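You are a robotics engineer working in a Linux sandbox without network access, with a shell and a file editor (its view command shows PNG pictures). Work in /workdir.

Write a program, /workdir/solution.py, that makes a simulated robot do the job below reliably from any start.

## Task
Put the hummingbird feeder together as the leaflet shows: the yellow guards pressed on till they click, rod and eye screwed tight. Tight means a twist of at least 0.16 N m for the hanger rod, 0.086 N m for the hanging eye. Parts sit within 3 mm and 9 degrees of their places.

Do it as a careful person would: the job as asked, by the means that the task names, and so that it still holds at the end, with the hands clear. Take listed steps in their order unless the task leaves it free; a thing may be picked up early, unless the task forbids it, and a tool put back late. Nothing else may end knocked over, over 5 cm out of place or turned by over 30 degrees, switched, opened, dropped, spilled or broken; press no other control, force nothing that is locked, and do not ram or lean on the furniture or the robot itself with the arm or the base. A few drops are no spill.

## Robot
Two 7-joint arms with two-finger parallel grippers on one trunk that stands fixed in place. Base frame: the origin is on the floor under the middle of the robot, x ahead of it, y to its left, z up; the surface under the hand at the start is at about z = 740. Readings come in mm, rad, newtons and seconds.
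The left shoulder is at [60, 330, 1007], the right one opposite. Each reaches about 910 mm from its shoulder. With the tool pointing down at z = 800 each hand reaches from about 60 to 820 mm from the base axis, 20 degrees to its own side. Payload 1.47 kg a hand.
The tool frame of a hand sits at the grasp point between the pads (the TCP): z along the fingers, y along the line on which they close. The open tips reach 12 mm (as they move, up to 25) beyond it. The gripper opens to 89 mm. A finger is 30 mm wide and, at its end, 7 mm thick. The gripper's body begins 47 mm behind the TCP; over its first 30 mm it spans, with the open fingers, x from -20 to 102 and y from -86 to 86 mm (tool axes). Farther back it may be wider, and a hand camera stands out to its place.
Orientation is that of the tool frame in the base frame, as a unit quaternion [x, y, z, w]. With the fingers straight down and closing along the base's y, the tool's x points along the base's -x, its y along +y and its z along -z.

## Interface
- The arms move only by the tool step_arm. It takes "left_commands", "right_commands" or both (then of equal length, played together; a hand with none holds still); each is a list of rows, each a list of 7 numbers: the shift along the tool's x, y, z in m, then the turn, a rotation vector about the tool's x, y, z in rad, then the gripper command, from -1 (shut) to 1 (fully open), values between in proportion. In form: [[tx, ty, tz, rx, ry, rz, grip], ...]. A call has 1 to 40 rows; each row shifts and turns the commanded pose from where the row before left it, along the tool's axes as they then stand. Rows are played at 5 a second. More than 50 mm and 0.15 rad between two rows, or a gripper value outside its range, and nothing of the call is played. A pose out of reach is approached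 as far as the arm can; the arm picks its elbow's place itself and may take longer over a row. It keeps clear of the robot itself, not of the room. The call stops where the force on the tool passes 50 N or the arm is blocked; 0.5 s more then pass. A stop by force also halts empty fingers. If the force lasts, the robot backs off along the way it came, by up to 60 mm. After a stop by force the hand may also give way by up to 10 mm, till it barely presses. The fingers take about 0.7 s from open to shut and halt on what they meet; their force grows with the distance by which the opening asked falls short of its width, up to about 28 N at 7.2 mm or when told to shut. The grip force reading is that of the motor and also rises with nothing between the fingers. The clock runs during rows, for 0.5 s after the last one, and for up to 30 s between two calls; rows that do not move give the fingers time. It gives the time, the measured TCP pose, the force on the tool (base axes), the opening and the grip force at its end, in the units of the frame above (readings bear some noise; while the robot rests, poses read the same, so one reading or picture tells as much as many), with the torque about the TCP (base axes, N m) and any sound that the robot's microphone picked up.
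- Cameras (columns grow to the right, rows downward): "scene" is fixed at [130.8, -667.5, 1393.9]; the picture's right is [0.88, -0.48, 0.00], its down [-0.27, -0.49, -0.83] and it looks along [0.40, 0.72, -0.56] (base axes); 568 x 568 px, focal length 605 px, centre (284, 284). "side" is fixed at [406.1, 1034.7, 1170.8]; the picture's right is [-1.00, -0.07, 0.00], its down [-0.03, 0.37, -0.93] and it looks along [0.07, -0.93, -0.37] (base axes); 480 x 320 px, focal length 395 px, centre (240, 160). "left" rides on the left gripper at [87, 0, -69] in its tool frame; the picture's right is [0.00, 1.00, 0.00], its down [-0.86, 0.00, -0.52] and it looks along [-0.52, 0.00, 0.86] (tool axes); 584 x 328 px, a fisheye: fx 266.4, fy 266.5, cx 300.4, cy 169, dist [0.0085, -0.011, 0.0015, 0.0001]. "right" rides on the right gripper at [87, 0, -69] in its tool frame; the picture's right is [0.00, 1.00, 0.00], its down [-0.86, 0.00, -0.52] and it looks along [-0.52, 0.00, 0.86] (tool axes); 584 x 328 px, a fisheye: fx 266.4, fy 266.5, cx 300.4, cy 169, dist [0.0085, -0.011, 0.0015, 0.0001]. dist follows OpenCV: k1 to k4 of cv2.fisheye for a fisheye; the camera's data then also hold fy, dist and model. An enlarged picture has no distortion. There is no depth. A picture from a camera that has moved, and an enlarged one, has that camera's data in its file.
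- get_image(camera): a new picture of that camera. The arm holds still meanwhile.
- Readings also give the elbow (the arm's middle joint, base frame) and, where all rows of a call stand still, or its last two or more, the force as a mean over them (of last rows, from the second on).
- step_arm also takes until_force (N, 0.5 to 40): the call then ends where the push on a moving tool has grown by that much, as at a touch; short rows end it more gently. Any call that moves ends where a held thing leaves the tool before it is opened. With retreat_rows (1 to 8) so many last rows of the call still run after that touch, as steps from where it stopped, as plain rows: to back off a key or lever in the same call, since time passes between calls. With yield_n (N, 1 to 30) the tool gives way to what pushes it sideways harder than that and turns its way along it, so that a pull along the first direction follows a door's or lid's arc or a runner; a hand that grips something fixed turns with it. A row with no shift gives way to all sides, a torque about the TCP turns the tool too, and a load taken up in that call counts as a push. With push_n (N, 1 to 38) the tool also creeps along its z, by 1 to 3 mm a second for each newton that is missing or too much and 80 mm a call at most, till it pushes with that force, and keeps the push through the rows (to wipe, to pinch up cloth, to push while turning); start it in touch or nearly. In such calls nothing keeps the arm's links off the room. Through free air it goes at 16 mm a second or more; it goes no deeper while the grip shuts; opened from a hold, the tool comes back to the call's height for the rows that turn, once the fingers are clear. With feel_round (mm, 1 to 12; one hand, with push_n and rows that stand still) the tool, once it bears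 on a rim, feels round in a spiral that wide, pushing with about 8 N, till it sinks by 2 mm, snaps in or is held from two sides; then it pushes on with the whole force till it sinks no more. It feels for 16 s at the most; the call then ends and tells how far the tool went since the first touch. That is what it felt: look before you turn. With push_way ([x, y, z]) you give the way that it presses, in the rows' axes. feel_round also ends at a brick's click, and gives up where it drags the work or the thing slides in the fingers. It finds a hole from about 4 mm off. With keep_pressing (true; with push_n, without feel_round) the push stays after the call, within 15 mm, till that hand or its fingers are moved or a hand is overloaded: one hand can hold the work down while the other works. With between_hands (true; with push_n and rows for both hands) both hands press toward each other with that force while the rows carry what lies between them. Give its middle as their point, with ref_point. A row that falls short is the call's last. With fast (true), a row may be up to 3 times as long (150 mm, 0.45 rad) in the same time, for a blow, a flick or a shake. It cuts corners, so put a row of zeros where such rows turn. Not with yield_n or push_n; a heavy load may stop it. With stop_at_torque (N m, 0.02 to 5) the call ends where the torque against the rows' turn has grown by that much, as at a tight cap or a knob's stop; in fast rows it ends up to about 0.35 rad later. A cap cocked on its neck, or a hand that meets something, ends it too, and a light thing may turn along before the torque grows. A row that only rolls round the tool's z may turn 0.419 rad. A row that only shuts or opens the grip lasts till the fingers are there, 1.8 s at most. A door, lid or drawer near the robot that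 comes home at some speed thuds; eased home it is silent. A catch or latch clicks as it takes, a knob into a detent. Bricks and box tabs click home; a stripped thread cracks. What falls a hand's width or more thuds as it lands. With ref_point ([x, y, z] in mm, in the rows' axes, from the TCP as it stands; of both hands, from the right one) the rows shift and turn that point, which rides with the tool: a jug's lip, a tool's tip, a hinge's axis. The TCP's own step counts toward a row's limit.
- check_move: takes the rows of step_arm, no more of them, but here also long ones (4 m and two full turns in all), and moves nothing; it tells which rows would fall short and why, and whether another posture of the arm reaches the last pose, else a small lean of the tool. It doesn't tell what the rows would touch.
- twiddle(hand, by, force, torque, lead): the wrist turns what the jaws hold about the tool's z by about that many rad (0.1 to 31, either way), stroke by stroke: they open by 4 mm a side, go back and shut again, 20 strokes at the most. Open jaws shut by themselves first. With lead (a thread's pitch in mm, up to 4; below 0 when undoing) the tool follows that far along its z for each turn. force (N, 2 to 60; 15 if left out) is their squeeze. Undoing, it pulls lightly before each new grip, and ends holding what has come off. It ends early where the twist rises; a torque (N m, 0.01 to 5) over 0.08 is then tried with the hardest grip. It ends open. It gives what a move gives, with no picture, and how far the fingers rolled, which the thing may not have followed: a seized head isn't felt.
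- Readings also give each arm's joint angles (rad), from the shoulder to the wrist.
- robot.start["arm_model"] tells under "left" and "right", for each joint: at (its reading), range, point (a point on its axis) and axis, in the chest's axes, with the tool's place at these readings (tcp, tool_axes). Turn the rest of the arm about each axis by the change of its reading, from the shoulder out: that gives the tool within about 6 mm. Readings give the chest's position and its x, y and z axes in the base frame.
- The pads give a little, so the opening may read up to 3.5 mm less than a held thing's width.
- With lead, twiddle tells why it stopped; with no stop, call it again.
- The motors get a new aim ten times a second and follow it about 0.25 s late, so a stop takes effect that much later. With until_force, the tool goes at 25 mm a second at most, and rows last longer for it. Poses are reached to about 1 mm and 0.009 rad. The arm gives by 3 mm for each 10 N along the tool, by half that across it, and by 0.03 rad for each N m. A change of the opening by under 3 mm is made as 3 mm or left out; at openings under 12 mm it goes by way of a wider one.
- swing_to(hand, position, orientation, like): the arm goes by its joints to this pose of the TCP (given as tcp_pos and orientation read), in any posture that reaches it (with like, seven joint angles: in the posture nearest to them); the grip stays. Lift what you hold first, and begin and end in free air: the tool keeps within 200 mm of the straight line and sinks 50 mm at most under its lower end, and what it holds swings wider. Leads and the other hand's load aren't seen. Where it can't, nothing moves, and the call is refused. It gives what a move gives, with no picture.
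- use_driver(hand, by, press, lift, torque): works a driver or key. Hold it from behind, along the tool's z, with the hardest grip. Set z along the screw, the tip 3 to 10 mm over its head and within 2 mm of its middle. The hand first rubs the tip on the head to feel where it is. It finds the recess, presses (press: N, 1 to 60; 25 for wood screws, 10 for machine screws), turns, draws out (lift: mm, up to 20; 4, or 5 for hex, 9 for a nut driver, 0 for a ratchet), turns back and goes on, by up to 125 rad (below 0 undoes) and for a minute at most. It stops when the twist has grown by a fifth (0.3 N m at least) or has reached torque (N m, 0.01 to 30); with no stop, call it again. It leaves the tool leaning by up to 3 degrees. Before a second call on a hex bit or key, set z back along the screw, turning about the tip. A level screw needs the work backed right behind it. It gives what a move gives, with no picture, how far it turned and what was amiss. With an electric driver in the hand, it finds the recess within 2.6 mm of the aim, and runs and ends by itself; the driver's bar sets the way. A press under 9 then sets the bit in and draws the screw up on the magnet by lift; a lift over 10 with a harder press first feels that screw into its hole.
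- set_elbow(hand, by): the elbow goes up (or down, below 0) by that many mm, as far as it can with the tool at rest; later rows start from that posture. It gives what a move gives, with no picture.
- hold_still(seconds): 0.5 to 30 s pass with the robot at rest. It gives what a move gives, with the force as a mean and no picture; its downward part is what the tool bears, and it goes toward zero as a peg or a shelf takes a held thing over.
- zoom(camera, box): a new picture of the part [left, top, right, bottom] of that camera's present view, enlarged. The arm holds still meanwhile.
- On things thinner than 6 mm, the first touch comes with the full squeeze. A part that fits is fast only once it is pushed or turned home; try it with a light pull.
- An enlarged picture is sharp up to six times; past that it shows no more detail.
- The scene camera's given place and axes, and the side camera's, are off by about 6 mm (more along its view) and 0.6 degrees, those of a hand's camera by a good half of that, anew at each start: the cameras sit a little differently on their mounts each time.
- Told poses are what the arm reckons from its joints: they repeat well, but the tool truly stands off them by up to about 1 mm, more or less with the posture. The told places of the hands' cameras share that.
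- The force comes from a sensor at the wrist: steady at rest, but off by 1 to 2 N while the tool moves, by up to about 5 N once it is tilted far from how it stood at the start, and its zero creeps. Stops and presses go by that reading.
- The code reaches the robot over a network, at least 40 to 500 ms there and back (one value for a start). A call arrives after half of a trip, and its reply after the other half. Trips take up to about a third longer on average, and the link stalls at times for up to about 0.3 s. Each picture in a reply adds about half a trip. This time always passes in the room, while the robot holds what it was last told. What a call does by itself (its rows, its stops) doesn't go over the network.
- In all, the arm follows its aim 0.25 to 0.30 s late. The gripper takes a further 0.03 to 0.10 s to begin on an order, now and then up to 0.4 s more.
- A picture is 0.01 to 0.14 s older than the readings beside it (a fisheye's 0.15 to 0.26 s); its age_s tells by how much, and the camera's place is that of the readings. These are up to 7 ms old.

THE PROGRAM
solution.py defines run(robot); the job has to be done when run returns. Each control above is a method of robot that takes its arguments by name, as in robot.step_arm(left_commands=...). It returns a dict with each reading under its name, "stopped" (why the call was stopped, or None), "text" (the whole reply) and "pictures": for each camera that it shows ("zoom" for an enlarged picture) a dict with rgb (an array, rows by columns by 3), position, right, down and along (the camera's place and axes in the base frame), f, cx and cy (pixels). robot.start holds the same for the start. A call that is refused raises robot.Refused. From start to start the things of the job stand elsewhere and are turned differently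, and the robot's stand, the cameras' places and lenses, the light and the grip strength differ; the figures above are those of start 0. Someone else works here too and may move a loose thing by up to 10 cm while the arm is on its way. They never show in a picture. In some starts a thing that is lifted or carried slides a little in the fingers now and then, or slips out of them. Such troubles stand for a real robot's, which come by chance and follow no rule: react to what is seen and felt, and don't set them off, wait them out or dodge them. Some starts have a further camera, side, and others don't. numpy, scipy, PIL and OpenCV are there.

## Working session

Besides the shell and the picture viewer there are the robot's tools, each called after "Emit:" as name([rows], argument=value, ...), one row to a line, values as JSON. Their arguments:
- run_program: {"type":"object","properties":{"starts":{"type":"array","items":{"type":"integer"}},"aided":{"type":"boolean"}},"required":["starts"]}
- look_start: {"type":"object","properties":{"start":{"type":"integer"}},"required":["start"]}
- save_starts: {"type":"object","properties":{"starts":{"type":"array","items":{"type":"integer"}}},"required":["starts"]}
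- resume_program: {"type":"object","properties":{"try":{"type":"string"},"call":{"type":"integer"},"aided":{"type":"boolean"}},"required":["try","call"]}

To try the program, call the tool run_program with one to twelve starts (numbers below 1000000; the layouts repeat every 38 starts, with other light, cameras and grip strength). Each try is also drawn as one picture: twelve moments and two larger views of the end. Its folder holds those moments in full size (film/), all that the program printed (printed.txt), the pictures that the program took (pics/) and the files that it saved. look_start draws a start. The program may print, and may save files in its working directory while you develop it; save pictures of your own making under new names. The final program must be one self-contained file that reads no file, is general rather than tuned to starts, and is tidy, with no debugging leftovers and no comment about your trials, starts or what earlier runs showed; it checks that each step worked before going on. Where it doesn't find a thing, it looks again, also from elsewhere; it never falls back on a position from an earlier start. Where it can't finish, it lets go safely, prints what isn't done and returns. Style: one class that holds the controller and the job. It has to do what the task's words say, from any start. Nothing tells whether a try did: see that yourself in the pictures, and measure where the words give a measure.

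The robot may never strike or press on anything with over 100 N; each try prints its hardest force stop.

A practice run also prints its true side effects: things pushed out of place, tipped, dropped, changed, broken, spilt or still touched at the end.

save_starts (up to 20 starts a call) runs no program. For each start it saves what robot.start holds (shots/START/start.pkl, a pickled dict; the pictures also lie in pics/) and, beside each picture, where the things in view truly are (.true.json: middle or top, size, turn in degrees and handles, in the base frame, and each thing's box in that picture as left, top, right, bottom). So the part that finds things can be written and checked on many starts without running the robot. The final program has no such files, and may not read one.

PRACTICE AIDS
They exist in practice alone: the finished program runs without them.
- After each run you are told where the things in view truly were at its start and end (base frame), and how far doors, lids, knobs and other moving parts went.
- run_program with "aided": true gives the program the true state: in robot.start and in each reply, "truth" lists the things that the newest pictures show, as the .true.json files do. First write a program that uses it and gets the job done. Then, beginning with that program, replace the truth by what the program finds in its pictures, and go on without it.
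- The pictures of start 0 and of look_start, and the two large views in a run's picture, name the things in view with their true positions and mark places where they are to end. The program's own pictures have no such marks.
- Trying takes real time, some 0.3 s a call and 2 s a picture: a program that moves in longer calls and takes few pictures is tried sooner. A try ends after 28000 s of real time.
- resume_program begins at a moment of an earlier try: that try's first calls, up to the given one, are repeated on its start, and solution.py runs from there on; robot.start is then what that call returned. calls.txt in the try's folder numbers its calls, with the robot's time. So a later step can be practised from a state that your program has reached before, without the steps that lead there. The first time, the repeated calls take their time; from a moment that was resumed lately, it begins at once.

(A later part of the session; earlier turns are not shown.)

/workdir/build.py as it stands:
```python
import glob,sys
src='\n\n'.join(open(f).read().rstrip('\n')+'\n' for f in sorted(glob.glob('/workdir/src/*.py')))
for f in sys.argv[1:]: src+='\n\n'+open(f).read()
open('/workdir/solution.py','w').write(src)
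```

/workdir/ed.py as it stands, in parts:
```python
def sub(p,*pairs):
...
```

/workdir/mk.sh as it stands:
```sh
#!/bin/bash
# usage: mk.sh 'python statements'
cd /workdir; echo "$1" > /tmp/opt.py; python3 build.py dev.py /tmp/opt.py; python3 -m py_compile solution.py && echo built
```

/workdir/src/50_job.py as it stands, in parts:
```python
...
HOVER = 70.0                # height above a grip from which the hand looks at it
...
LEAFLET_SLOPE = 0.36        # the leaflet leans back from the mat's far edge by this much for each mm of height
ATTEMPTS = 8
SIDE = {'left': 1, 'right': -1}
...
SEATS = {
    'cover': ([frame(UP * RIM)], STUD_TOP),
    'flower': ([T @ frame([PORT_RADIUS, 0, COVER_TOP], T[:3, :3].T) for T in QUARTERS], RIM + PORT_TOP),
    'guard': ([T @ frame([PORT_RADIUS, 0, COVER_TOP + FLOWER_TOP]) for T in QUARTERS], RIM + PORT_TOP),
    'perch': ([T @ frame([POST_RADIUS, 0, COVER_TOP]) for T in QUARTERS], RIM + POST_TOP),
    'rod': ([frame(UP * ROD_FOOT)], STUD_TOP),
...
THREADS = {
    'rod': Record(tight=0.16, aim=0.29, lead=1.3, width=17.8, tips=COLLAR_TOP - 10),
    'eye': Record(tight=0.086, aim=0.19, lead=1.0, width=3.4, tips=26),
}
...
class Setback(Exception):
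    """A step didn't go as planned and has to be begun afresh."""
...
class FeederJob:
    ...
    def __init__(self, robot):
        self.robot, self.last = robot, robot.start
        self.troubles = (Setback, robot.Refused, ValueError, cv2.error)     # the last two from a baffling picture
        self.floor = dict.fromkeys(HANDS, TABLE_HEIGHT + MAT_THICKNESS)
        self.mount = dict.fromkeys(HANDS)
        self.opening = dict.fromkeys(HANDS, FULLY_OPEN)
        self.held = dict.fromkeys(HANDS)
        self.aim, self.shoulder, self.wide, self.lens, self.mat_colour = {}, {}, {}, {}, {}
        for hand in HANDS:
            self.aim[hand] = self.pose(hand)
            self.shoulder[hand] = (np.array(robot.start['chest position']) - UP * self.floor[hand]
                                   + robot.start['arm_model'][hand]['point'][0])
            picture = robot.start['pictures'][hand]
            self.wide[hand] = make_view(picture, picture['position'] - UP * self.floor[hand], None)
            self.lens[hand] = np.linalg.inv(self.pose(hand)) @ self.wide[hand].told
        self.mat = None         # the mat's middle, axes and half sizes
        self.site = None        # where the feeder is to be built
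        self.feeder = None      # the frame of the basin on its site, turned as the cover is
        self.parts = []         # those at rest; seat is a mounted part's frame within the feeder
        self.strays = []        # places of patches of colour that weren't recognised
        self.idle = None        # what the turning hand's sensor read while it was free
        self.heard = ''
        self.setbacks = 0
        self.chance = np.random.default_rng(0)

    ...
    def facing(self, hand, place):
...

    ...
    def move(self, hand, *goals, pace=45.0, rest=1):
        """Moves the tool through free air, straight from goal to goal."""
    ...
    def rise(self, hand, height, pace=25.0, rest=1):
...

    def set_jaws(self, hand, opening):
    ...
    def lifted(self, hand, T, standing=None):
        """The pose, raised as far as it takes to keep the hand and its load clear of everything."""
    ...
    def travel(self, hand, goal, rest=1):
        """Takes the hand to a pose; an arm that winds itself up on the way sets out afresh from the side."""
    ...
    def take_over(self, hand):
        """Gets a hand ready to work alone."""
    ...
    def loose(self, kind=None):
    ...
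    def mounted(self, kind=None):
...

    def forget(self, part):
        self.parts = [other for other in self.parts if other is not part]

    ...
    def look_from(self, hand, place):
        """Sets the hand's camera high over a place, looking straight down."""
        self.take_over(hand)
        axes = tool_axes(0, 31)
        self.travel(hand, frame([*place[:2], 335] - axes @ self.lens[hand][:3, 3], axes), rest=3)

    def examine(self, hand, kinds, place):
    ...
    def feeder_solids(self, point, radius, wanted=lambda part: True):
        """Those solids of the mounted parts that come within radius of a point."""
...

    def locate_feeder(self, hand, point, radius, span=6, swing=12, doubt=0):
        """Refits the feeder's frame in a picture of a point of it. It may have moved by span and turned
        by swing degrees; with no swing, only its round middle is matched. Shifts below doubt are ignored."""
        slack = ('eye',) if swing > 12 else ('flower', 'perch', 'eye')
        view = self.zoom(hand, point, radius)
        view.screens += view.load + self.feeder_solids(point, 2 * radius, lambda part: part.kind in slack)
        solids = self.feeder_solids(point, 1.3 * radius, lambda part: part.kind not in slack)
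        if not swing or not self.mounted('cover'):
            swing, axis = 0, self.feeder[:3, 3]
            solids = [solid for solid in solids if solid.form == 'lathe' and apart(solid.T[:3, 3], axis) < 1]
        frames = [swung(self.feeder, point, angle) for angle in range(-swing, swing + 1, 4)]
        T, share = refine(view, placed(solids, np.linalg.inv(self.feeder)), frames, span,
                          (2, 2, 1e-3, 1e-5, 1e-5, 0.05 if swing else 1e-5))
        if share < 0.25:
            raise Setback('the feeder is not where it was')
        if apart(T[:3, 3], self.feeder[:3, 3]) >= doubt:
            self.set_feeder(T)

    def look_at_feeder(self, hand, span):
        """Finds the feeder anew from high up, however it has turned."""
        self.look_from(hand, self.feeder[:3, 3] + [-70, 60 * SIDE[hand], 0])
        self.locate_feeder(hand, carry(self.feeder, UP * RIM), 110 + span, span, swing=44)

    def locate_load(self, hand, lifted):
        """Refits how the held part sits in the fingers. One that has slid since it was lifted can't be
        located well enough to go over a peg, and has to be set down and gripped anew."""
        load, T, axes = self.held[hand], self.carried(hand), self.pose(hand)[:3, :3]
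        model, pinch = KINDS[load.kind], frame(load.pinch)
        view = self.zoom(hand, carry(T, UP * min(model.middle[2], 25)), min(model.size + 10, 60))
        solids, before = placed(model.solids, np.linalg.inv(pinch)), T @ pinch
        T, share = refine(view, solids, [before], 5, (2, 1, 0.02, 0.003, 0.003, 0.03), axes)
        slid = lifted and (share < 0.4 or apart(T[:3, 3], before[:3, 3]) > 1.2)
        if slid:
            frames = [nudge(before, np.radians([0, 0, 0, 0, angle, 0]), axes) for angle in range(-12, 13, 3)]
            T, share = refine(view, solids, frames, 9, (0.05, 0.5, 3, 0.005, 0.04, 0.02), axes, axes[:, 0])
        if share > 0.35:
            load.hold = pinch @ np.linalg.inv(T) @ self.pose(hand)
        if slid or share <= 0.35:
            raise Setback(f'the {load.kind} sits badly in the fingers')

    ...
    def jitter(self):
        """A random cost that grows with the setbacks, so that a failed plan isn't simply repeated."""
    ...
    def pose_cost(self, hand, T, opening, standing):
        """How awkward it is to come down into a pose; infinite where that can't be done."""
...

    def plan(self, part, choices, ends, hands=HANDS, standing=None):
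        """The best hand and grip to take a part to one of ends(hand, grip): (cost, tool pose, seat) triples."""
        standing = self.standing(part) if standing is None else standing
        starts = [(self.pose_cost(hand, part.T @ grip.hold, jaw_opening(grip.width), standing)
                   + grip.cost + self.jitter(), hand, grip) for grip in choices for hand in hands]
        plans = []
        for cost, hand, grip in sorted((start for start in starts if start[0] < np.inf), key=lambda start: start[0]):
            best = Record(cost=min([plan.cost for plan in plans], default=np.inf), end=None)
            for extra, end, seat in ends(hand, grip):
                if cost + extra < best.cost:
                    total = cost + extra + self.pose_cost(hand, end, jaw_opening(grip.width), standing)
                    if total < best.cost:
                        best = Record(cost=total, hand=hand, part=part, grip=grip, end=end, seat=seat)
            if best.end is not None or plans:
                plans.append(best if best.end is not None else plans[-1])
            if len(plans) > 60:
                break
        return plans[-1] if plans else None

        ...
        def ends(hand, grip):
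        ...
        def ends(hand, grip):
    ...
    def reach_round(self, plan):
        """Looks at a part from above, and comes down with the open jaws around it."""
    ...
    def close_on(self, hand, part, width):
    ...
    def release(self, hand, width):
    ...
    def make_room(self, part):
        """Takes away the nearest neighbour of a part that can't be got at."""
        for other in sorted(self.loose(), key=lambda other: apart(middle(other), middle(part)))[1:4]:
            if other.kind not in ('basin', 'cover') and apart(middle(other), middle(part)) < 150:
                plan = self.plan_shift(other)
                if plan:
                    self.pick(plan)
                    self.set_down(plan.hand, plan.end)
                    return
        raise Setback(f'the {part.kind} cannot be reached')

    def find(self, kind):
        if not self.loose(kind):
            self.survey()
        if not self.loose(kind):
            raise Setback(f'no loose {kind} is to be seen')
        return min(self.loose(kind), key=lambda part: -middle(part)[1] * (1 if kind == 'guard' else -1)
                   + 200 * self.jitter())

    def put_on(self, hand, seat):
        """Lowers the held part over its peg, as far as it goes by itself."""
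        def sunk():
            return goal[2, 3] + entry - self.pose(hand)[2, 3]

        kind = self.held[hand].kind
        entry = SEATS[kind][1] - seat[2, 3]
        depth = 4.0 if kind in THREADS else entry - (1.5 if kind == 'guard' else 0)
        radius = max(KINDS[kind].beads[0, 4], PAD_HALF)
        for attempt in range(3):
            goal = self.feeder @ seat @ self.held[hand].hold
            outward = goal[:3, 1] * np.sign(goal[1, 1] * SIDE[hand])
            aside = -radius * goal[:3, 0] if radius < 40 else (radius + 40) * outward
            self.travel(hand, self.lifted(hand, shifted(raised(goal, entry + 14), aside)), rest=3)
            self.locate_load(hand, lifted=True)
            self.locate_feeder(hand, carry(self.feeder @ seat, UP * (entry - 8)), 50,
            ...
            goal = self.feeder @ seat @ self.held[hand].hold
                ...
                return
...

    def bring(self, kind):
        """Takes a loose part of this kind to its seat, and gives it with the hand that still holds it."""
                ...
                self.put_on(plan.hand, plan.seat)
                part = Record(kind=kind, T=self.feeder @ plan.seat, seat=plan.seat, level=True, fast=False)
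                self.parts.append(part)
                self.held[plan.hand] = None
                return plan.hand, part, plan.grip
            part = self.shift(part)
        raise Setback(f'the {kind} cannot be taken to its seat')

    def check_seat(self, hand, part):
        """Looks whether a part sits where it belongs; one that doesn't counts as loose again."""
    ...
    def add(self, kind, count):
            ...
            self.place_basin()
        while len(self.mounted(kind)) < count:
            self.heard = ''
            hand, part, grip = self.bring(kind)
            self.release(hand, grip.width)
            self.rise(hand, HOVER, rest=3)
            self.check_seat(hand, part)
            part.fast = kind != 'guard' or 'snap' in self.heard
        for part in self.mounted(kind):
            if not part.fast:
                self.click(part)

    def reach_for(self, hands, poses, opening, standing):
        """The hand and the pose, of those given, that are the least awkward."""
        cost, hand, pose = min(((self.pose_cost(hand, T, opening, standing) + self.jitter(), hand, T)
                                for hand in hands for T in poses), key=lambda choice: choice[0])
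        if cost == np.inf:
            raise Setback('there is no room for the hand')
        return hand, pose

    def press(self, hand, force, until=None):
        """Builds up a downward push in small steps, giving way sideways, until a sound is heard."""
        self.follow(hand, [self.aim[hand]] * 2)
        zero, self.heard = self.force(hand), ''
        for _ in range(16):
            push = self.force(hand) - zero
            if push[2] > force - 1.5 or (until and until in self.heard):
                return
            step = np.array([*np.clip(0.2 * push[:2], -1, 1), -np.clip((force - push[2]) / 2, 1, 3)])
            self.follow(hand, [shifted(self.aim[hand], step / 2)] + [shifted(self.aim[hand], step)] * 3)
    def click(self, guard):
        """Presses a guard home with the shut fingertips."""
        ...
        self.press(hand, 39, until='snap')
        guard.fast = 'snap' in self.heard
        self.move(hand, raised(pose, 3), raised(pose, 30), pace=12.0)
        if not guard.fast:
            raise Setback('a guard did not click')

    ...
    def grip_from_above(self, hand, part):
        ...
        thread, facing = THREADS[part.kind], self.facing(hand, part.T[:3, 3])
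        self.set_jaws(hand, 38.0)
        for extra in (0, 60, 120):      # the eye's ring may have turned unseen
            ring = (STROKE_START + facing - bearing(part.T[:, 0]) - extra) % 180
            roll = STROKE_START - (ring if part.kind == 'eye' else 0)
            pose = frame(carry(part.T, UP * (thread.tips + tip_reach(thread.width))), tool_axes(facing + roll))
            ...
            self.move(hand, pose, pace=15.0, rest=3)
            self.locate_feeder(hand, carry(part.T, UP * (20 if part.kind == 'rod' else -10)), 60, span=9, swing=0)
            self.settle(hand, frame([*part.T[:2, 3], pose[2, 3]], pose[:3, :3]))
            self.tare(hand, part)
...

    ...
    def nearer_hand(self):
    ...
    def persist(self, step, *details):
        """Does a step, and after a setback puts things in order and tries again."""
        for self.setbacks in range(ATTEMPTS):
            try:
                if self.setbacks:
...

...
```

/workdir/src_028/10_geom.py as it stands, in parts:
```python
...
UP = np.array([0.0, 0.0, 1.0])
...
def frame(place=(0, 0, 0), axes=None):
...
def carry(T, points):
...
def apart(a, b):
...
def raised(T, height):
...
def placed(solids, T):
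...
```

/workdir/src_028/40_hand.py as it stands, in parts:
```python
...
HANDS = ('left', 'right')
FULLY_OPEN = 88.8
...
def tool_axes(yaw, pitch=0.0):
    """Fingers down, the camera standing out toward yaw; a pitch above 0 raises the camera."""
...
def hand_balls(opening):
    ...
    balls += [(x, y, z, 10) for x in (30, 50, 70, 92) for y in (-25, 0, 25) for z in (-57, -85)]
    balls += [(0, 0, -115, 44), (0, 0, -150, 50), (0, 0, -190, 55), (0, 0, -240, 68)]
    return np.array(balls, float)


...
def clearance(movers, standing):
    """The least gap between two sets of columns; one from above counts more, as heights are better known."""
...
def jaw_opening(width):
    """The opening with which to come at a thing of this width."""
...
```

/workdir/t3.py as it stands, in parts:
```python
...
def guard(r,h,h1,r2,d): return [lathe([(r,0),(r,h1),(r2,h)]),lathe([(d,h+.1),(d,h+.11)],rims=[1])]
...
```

View /workdir/v/a.png

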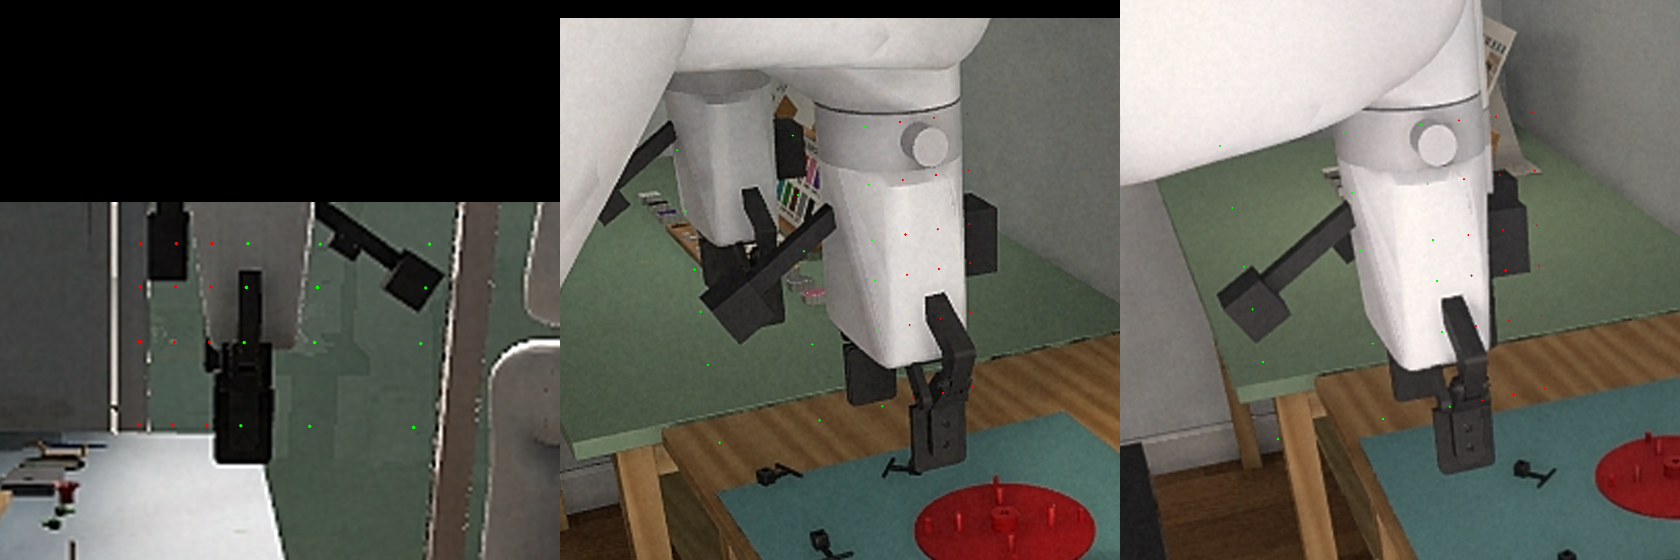

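```bash
cd /workdir; cat > /tmp/ed2.py <<'E'
from ed import sub
sub('40_hand.py',
'''    balls += [(0, 0, -115, 44), (0, 0, -150, 50), (0, 0, -190, 55), (0, 0, -240, 68)]
''','''    balls += [(-46, y, z, 13) for y in (-12, 0, 12) for z in (-93, -115)]
    balls += [(0, 0, -115, 44), (0, 0, -155, 56), (0, 0, -190, 55), (0, 0, -240, 68)]
''')
sub('50_job.py',
'ATTEMPTS = 8','ATTEMPTS = 10',
'''        self.idle = None ''','''        self.tried = []         # the tool's poses for the grips of the present step
        self.idle = None ''',
'''    def locate_feeder(self, hand, point, radius, span=6, swing=12, doubt=0):
        """Refits the feeder's frame in a picture of a point of it. It may have moved by span and turned
        by swing degrees; with no swing, only its round middle is matched. Shifts below doubt are ignored."""
        slack = ('eye',) if swing > 12 else ('flower', 'perch', 'eye')
''','''    def locate_feeder(self, hand, point, radius, span=6, swing=12, doubt=0, slack=('flower', 'perch', 'eye')):
        """Refits the feeder's frame in a picture of a point of it, leaving out the slack kinds of part. It may
        have moved by span and turned by swing degrees; with no swing, only its round middle is matched.
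        Shifts below doubt are ignored."""
''',
'''110 + span, span, swing=44)''','''110 + span, span, swing=44, slack=('eye',))''',
'''        solids, before = placed(model.solids, np.linalg.inv(pinch)), T @ pinch
''','''        view.screens += [] if lifted else self.feeder_solids(T[:3, 3], 70)
        solids, before = placed(model.solids, np.linalg.inv(pinch)), T @ pinch
''',
'''        if slid or share <= 0.35:
''','''        if slid:
''',
'''    def plan(self, part, choices, ends, hands=HANDS, standing=None):
        """The best hand and grip to take a part to one of ends(hand, grip): (cost, tool pose, seat) triples."""
        standing = self.standing(part) if standing is None else standing
        starts = [(self.pose_cost(hand, part.T @ grip.hold, jaw_opening(grip.width), standing)
                   + grip.cost + self.jitter(), hand, grip) for grip in choices for hand in hands]
''','''    def grip_cost(self, hand, part, grip, standing):
        """How awkward a grip is. It is the worse where the camera can't see the part, or where it was tried."""
        T = part.T @ grip.hold
        tries = sum(apart(T[:3, 3], old[:3, 3]) < 25 and np.trace(T[:3, :3].T @ old[:3, :3]) > 2.6
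                    for old in self.tried)
        line = np.linspace(part.T[:3, 3] + 2 * UP, carry(T, self.lens[hand][:3, 3]), 20)
        blind = clearance(np.column_stack([line, line[:, 2], np.zeros(len(line))]), standing) < 0
        return (self.pose_cost(hand, T, jaw_opening(grip.width), standing) + grip.cost + self.jitter()
                + 5 * blind + (2 * tries if tries < 2 else np.inf))

    def plan(self, part, choices, ends, hands=HANDS, standing=None):
        """The best hand and grip to take a part to one of ends(hand, grip): (cost, tool pose, seat) triples."""
        standing = self.standing(part) if standing is None else standing
        starts = [(self.grip_cost(hand, part, grip, standing), hand, grip) for grip in choices for hand in hands]
''',
'''        self.take_over(hand)
        self.reach_round(plan)
        self.close_on(hand, part, plan.grip.width)
''','''        self.tried.append(part.T @ plan.grip.hold)
        self.take_over(hand)
        self.reach_round(plan)
        self.close_on(hand, part, plan.grip.width)
''',
'''        """Takes away the nearest neighbour of a part that can't be got at."""
''','''        """Takes away the nearest neighbour of a part that can't be got at."""
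        self.tried = []
''',
'''        if not self.loose(kind):
            raise Setback(f'no loose {kind} is to be seen')
''','''        if not self.loose(kind):
            if kind in ('rod', 'moat', 'eye'):      # it may have stayed on the feeder, which is checked next
                self.note_mounted(kind, SEATS[kind][0][0])
            raise Setback(f'no loose {kind} is to be seen')
''',
'''                part = Record(kind=kind, T=self.feeder @ plan.seat, seat=plan.seat, level=True, fast=False)
                self.parts.append(part)
                self.held[plan.hand] = None
                return plan.hand, part, plan.grip
''','''                self.held[plan.hand] = None
                return plan.hand, self.note_mounted(kind, plan.seat), plan.grip
''',
'''    def forget(self, part):
''','''    def note_mounted(self, kind, seat):
        self.parts.append(Record(kind=kind, T=self.feeder @ seat, seat=seat, level=True, fast=False))
        return self.parts[-1]

    def forget(self, part):
''',
'''        for attempt in range(3):
            goal''','''        for attempt in range(4):
            goal''',
'''        while len(self.mounted(kind)) < count:
            self.heard = ''
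            hand, part, grip = self.bring(kind)
            self.release(hand, grip.width)
            self.rise(hand, HOVER, rest=3)
            self.check_seat(hand, part)
            part.fast = kind != 'guard' or 'snap' in self.heard
        for part in self.mounted(kind):
            if not part.fast:
                self.click(part)
''','''        for part in self.mounted(kind):
            if not part.fast:       # a setback came between
                hand, place = self.nearer_hand(), carry(part.T, UP * (HOVER + 30))
                self.take_over(hand)
                self.set_jaws(hand, FULLY_OPEN)
                self.travel(hand, self.lifted(hand, frame(place, tool_axes(self.facing(hand, place)))), rest=3)
                self.secure(hand, part)
        while len(self.mounted(kind)) < count:
            self.heard = ''
            hand, part, grip = self.bring(kind)
            self.release(hand, grip.width)
            self.rise(hand, HOVER, rest=3)
            self.secure(hand, part)

    def secure(self, hand, part):
        """Checks a part that has been put on, from the hand above it, and presses a guard home."""
        self.check_seat(hand, part)
        if part.kind == 'guard' and 'snap' not in self.heard:
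            self.click(part)
        part.fast = True
''',
'''        guard.fast = 'snap' in self.heard
        self.move(hand, raised(pose, 3), raised(pose, 30), pace=12.0)
        if not guard.fast:
''','''        self.move(hand, raised(pose, 3), raised(pose, 30), pace=12.0)
        if 'snap' not in self.heard:
''',
'''        self.set_jaws(hand, 38.0)
        for extra in (0, 60, 120):      # the eye's ring may have turned unseen
''','''        self.set_jaws(hand, 54.0)
        for extra in (0, 60, 120):      # the eye's ring may have turned unseen
''',
'''            self.locate_feeder(hand, carry(part.T, UP * (20 if part.kind == 'rod' else -10)), 60, span=9, swing=0)
''','''            if part.kind == 'rod':
                self.locate_feeder(hand, carry(part.T, UP * 20), 60, span=14, swing=44)
            else:
                self.locate_feeder(hand, carry(part.T, UP * -10), 60, span=9, swing=0)
''',
'''                return
            self.set_jaws(hand, 38.0)
        self.forget(part)
''','''                return
            self.set_jaws(hand, 54.0)
        self.forget(part)
''',
'''        for self.setbacks in range(ATTEMPTS):
''','''        self.tried = []
        for self.setbacks in range(ATTEMPTS):
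''')
E
PYTHONPATH=$PYTHONPATH:/workdir python3 /tmp/ed2.py; awk 'length>120' src/*.py; cat mock.py | head -120; grep -n "fast" src/50_job.py
```

```text
# kinematic dry run of the planner on the true layouts
from lib import *
from truths import truth
import sys,time,traceback
np.set_printoptions(precision=1,suppress=True,linewidth=200)
N={'feeder basin':'basin','feeder cover':'cover','port flower':'flower','bee guard':'guard','feeder perch':'perch','hanger rod':'rod','ant moat':'moat'}
class R:
    class Refused(Exception): pass
def matrect(s):
    st=pickle.load(open(f'shots/{s}/start.pkl','rb')); P=[]
    for h,p in st['pictures'].items():
        if h=='side' or (s==32 and h=='right'): continue
        v=make_view(p,np.array(p['position'])-UP*746,np.eye(4)); r,g,b=v.rgb.reshape(-1,3).T+4.; t=(g>1.15*r)&(b>1.05*r)&(g>40); c=np.median([r[t],g[t],b[t]],axis=1) if t.mean()>.05 else None
        if c is None: continue
        m=cv2.morphologyEx((colour_masks(v,c)['mat']&(sight(v,all_pixels(v))[...,2]<-.4)).astype(np.uint8),cv2.MORPH_OPEN,np.ones((5,5)))
        _,l,t,_=cv2.connectedComponentsWithStats(m); P.append(on_level(v,all_pixels(v)[l==1+t[1:,4].argmax()],0)[:,:2])
    lo,hi=np.percentile(P[-1] if len(P)<2 else np.vstack(P),[.3,99.7],axis=0); return lo,hi
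class M(FeederJob):
    def follow(s,h,poses,**k):
        for T in poses:
            d=np.linalg.inv(s.aim[h])@T; r=Rotation.from_matrix(d[:3,:3]).as_rotvec()
            assert np.linalg.norm(d[:3,3])<=50 and np.linalg.norm(r)<=(.15 if np.hypot(*r[:2])>1e-4 else .419),(d,r)
            s.aim[h]=T
            w=T[:3,3]-247*T[:3,2]-s.shoulder[h]; a=w@T[:3,2]; s.maxs=max(s.maxs,np.hypot(a,np.linalg.norm(w-a*T[:3,2])-76))
            if s.mat is not None: s.minl=min(s.minl,s.leaflet_gap(s.bulk(h,T)))
        s.t+=len(poses)*.2+.7; s.n+=1; L=s.last=dict(s.last); L[h+'_tcp_pos']=T[:3,3]+[0,0,746]; L[h+'_orientation']=Rotation.from_matrix(T[:3,:3]).as_quat()
        if s.opening[h]: L[h+'_gripper_width']=s.opening[h]
        if s.turning: L[h+'_moment']=np.array(L[h+'_moment'])+[0,0,.04] if not s.opening[h] else np.zeros(3)
        if 'stop_at_torque' in k: s.k+=1; return s.k%10 in (0,9)
        return False
    def close_on(s,h,p,w): s.set_jaws(h,0.); s.last[h+'_gripper_width']=w
    def press(s,h,f,until=None): s.heard='snap'; s.last[h+'_gripper_width']=0; s.t+=8
    def look_round(s): pass
    def cramp(s,h): return 0
    def grip_from_above(s,h,p): s.thr=THREADS[p.kind].width; z=FeederJob.grip_from_above(s,h,p); s.thr=0; return z
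    def width(s,h): return getattr(s,'thr',0) if getattr(s,'thr',0) and not s.opening[h] else FeederJob.width(s,h)
    def touch_mat(s,h): pass
    def calibrate(s,h): pass
    def scan(s,h): pass
    def zoom(s,h,p,r):
        c=s.pose(h)@s.lens[h]; u=project(s.wide[h],p,c)
        if not in_picture(s.wide[h],u,10): s.note.append('OUT OF VIEW %s'%u)
        s.pics+=1; return None
    def check_side(self, *a): pass
    def locate(s,v,p,span): return p.T
    def locate_feeder(s,h,p,r,*a,**k): s.zoom(h,p,r)
    def locate_load(s,h,lifted): s.pics+=1
    def twist_tight(s,h,p): s.turning=1; r=FeederJob.twist_tight(s,h,p); s.turning=0; return r
    def plan_tightening(s,rod):
        F=s.feeder; cs=[]
        for a in range(0,90,10):
            s.set_feeder(swung(F,F[:3,3],a))
            try: cs.append(FeederJob.plan_tightening(s,rod).cost)
            except Setback: cs.append(99)
        s.set_feeder(F); s.note.append('tight%.0f'%max(cs)); return FeederJob.plan_tightening(s,rod)
    def release(s,h,w):
        if s.held[h]: s.rel=s.carried(h)
        FeederJob.release(s,h,w)
    def examine(s,h,kinds,place):
        s.zoom(h,place,1); T=s.rel
        if lean(T)<40: T=frame([*T[:2,3],0],turn('z',bearing(T[:,0])))
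        else: T=resting(kinds[0],T[:3,:3],carry(T,KINDS[kinds[0]].middle),0)
        p=Record(kind=kinds[0],T=T,seat=None,level=True); s.parts.append(p); return p
    def pick(s,p):
        T=p.part.T@p.grip.hold
        if p.seat is None: s.note.append('%s(%.0f>%.0f c%.0f)'%(p.part.kind,np.degrees(np.arcsin(T[2,0])),np.degrees(np.arcsin(p.end[2,0])),p.cost))
        return FeederJob.pick(s,p)
    def recover(s): s.note.append('RECOVER'); s.let_go()
for s in map(int,sys.argv[1:]) if sys.argv[1:] else range(38):
    r=R(); r.start=pickle.load(open(f'shots/{s}/start.pkl','rb')); j=M(r); j.t=j.n=j.k=j.pics=j.turning=j.maxs=0; j.minl=99; j.note=[]; t0=time.time()
    lo,hi=matrect(s); hi[0]=min(hi[0],lo[0]+440); j.mat=Record(middle=(lo+hi)/2,half=(hi-lo)/2,axes=np.eye(2))
    for t in truth(s):
        k=N[t['name']]; A=turn('z',t['yaw']+(30 if k=='flower' else 0))@(LYING if t['tilt']>60 else turn('x',t['tilt']))
        j.parts.append(Record(kind=k,T=resting(k,A,np.array(t['centre']),-6 if t['tilt'] else 0),seat=None,level=not t['tilt'] or t['tilt']>60))
    rng=np.random.default_rng(s)
    while 1:
        p=np.array([*rng.uniform(lo+30,hi-30),0]); T=resting('eye',turn('z',rng.uniform(0,360))@LYING,p,0)
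        if gaps(columns('eye',T),j.standing())[0].min()>20 and p[1]<200: break
    j.parts.append(Record(kind='eye',T=T,seat=None,level=True))
    out=[]; print=lambda x:out.append(x)
    try: j.run()
    except Exception: out.append(traceback.format_exc()[-700:])
    del print
    print(s,'mat',lo.round(),hi.round(),'site',j.site[:2].round() if j.site is not None else None,'t%.0f n%d p%d cpu%.0f reach%.0f leaf%.0f'%(j.t,j.n,j.pics,time.time()-t0,j.maxs,j.minl),' '.join(j.note),[o for o in out if 'put together' not in o][:3] or '',flush=True)
286:        self.parts.append(Record(kind=kind, T=self.feeder @ seat, seat=seat, level=True, fast=False))
445:                if part.kind in THREADS and not part.fast:      # it stands at an unknown height on its thread
890:            if not part.fast:       # a setback came between
908:        part.fast = True
1025:        part.fast = part.fast or twist > 1.3 * thread.tight
1097:        if not part.fast:
```

```bash
cd /workdir; cat > /tmp/ed3.py <<'E'
from ed import sub
sub('50_job.py',
"seat=seat, level=True, fast=False))","seat=seat, level=True, down=False, fast=False))",
"if part.kind in THREADS and not part.fast:      # it stands","if part.kind in THREADS and not part.down:      # it stands",
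'''                    self.set_jaws(hand, 38.0)
                    return
''','''                    part.down = True
                    self.set_jaws(hand, 38.0)
                    return
''')
E
PYTHONPATH=$PYTHONPATH:/workdir python3 /tmp/ed3.py; awk 'length>120' src/*.py
sed -e 's/^for s in map(int,sys.argv/import os\nif os.environ.get("FAULT"):\n    import random\n    def faulty(name,p,forget=False):\n        f=getattr(M,name)\n        def g(s,*a,**k):\n            if random.random()<p:\n                if forget: s.forget(a[1])\n                raise Setback("fault in "+name)\n            return f(s,*a,**k)\n        setattr(M,name,g)\n    faulty("check_seat",.3); faulty("screw_down",.5,True); faulty("reach_round",.25); M.survey=lambda s:None\nfor s in map(int,sys.argv/' mock.py > /tmp/mock2.py; cp /tmp/mock2.py mock.py
(python3 mock.py 27 33 23 0 1 5 > /tmp/m1.txt 2>&1 &  FAULT=1 python3 mock.py 2 3 4 27 > /tmp/m2.txt 2>&1; wait); cut -c1-330 /tmp/m1.txt; echo; cut -c1-700 /tmp/m2.txt
```

```text
The feeder is put together.
27 mat [ 392. -368.] [817. 508.] site [502. -78.] t888 n446 p130 cpu15 reach634 leaf9 basin(0>0 c3) guard(15>15 c10) guard(15>15 c8) tight17 eye(0>0 c5) eye(-30>42 c17) 
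The feeder is put together.
33 mat [ 405. -552.] [839. 323.] site [545.  -2.] t873 n443 p128 cpu14 reach633 leaf7 perch(0>0 c7) eye(54>-18 c17) basin(0>0 c3) guard(-15>-15 c8) tight16 
The feeder is put together.
23 mat [ 450. -422.] [871. 462.] site [530. -42.] t968 n492 p138 cpu19 reach634 leaf4 perch(0>0 c5) guard(0>0 c6) guard(0>0 c5) basin(15>15 c5) flower(-0>9 c10) flower(30>30 c15) flower(42>42 c17) perch(0>0 c6) tight17 eye(42>-30 c17) 
The feeder is put together.
0 mat [ 402. -371.] [828. 512.] site [552.  -1.] t891 n456 p132 cpu17 reach633 leaf9 flower(0>0 c5) basin(0>0 c2) flower(15>15 c10) guard(15>15 c8) guard(15>15 c8) tight16 eye(-15>57 c20) 
The feeder is put together.
1 mat [ 396. -406.] [833. 467.] site [476. 104.] t943 n475 p136 cpu22 reach630 leaf18 moat(0>0 c6) basin(0>0 c2) flower(30>30 c13) guard(-15>-15 c8) guard(-15>-15 c8) guard(54>-15 c15) perch(0>0 c4) tight18 eye(54>-18 c16) 
The feeder is put together.
5 mat [ 404. -557.] [828. 310.] site [504.  53.] t886 n443 p128 cpu15 reach626 leaf9 basin(15>15 c5) guard(54>-15 c15) tight17 moat(15>15 c8) eye(54>-18 c16) 

Setback: fault in reach_round.
Setback: fault in check_seat.
Setback: fault in reach_round.
Setback: fault in reach_round.
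Setback: fault in reach_round.
Setback: fault in check_seat.
Setback: fault in check_seat.
Setback: fault in reach_round.
Setback: fault in reach_round.
Setback: fault in reach_round.
Setback: fault in reach_round.
Setback: fault in reach_round.
Setback: fault in reach_round.
Setback: fault in reach_round.
Setback: fault in check_seat.
Setback: fault in check_seat.
Setback: fault in check_seat.
Setback: fault in check_seat.
Setback: fault in check_seat.
Setback: fault in check_seat.
Setback: fault in screw_down.
Setback: no loose rod is to be seen.
Setback: fault in screw_down.
Setback: no loose rod is to be seen.
Setback: fault in screw_down.
Setback: no loose rod is to be seen.
Setback: fault in reach_round.
Setback: fault in reach_round.
Setback: fault in screw_down.
Setback: no loose eye is to be seen.
The feeder is put together.
2 mat [ 440. -480.] [880. 390.] site [520.   0.] t1047 n544 p132 cpu18 reach615 leaf27 flower(0>0 c7) RECOVER flower(0>0 c7) perch(0>0 c7) basin(15>15 c5) RECOVER RECOVER flower(15>15 c12) RECOVER flower(15>15 c11) RECOVER RECOVER RECOVER RECOVER RECOVER RECOVER guard(30>30 c13) RECOVER RECOVER RECOVER RECOVER RECOVER RECOVER RECOVER RECOVER RECOVER RECOVER RECOVER RECOVER RECOVER RECOVER RECOVER RECOVER tight17 RECOVER RECOVER eye(54>-18 c16) RECOVER RECOVER 
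Setback: fault in reach_round.
Setback: fault in reach_round.
Setback: fault in reach_round.
Setback: fault in reach_round.
Setback: fault in check_seat.
Setback: fault in reach_round.
Setback: fault in check_seat.
Setback: fault in check_seat.
The feeder is put together.
3 mat [ 392. -528.] [818. 342.] site [522.  32.] t953 n481 p130 cpu13 reach619 leaf25 perch(0>0 c6) RECOVER perch(0>0 c7) RECOVER perch(0>0 c7) perch(0>0 c8) basin(0>0 c3) flower(15>15 c9) RECOVER RECOVER RECOVER RECOVER RECOVER tight17 RECOVER eye(54>-18 c16) 
Setback: fault in reach_round.
Setback: fault in reach_round.
Setback: fault in reach_round.
Setback: fault in reach_round.
Setback: fault in check_seat.
Setback: fault in check_seat.
Setback: fault in check_seat.
Setback: fault in check_seat.
Setback: fault in check_seat.
Setback: fault in screw_down.
Setback: no loose eye is to be seen.
The feeder is put together.
4 mat [ 332. -495.] [769. 380.] site [552. -15.] t911 n470 p126 cpu21 reach618 leaf13 basin(0>0 c2) RECOVER basin(0>0 c2) RECOVER basin(0>0 c2) RECOVER RECOVER RECOVER RECOVER RECOVER guard(15>15 c8) RECOVER RECOVER tight16 eye(54>-18 c16) RECOVER RECOVER 
Setback: fault in reach_round.
Setback: fault in check_seat.
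Setback: fault in reach_round.
Setback: fault in reach_round.
Setback: fault in check_seat.
Setback: fault in reach_round.
Setback: fault in check_seat.
Setback: fault in check_seat.
Setback: fault in check_seat.
Setback: fault in check_seat.
Setback: fault in check_seat.
Setback: fault in reach_round.
Setback: fault in reach_round.
Setback: fault in reach_round.
Setback: fault in screw_down.
Setback: no loose rod is to be seen.
Setback: fault in screw_down.
Setback: no loose rod is to be seen.
Setback: fault in reach_round.
Setback: fault in screw_down.
Setback: no loose rod is to be seen.
Setback: fault in screw_down.
Setback: no loose rod is to be seen.
Setback: fault in screw_down.
Not done: the rod, the moat, the eye, the last check.
27 mat [ 392. -368.] [817. 508.] site [502. -78.] t676 n354 p99 cpu22 reach625 leaf2 basin(0>0 c3) RECOVER basin(0>0 c3) RECOVER RECOVER guard(15>15 c10) RECOVER guard(15>15 c11) RECOVER guard(15>15 c8) RECOVER RECOVER RECOVER RECOVER RECOVER RECOVER RECOVER RECOVER perch(0>0 c6) RECOVER perch(0>0 c8) RECOVER RECOVER RECOVER RECOVER tight18 RECOVER RECOVER RECOVER RECOVER RECOVER 
```

```bash
cd /workdir; rm -rf src_029; cp -r src src_029; ./mk.sh 'STOP=99;LIMIT=9000'; python3 -c "import ast;ast.parse(open('solution.py').read())"
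```

```text
built
```

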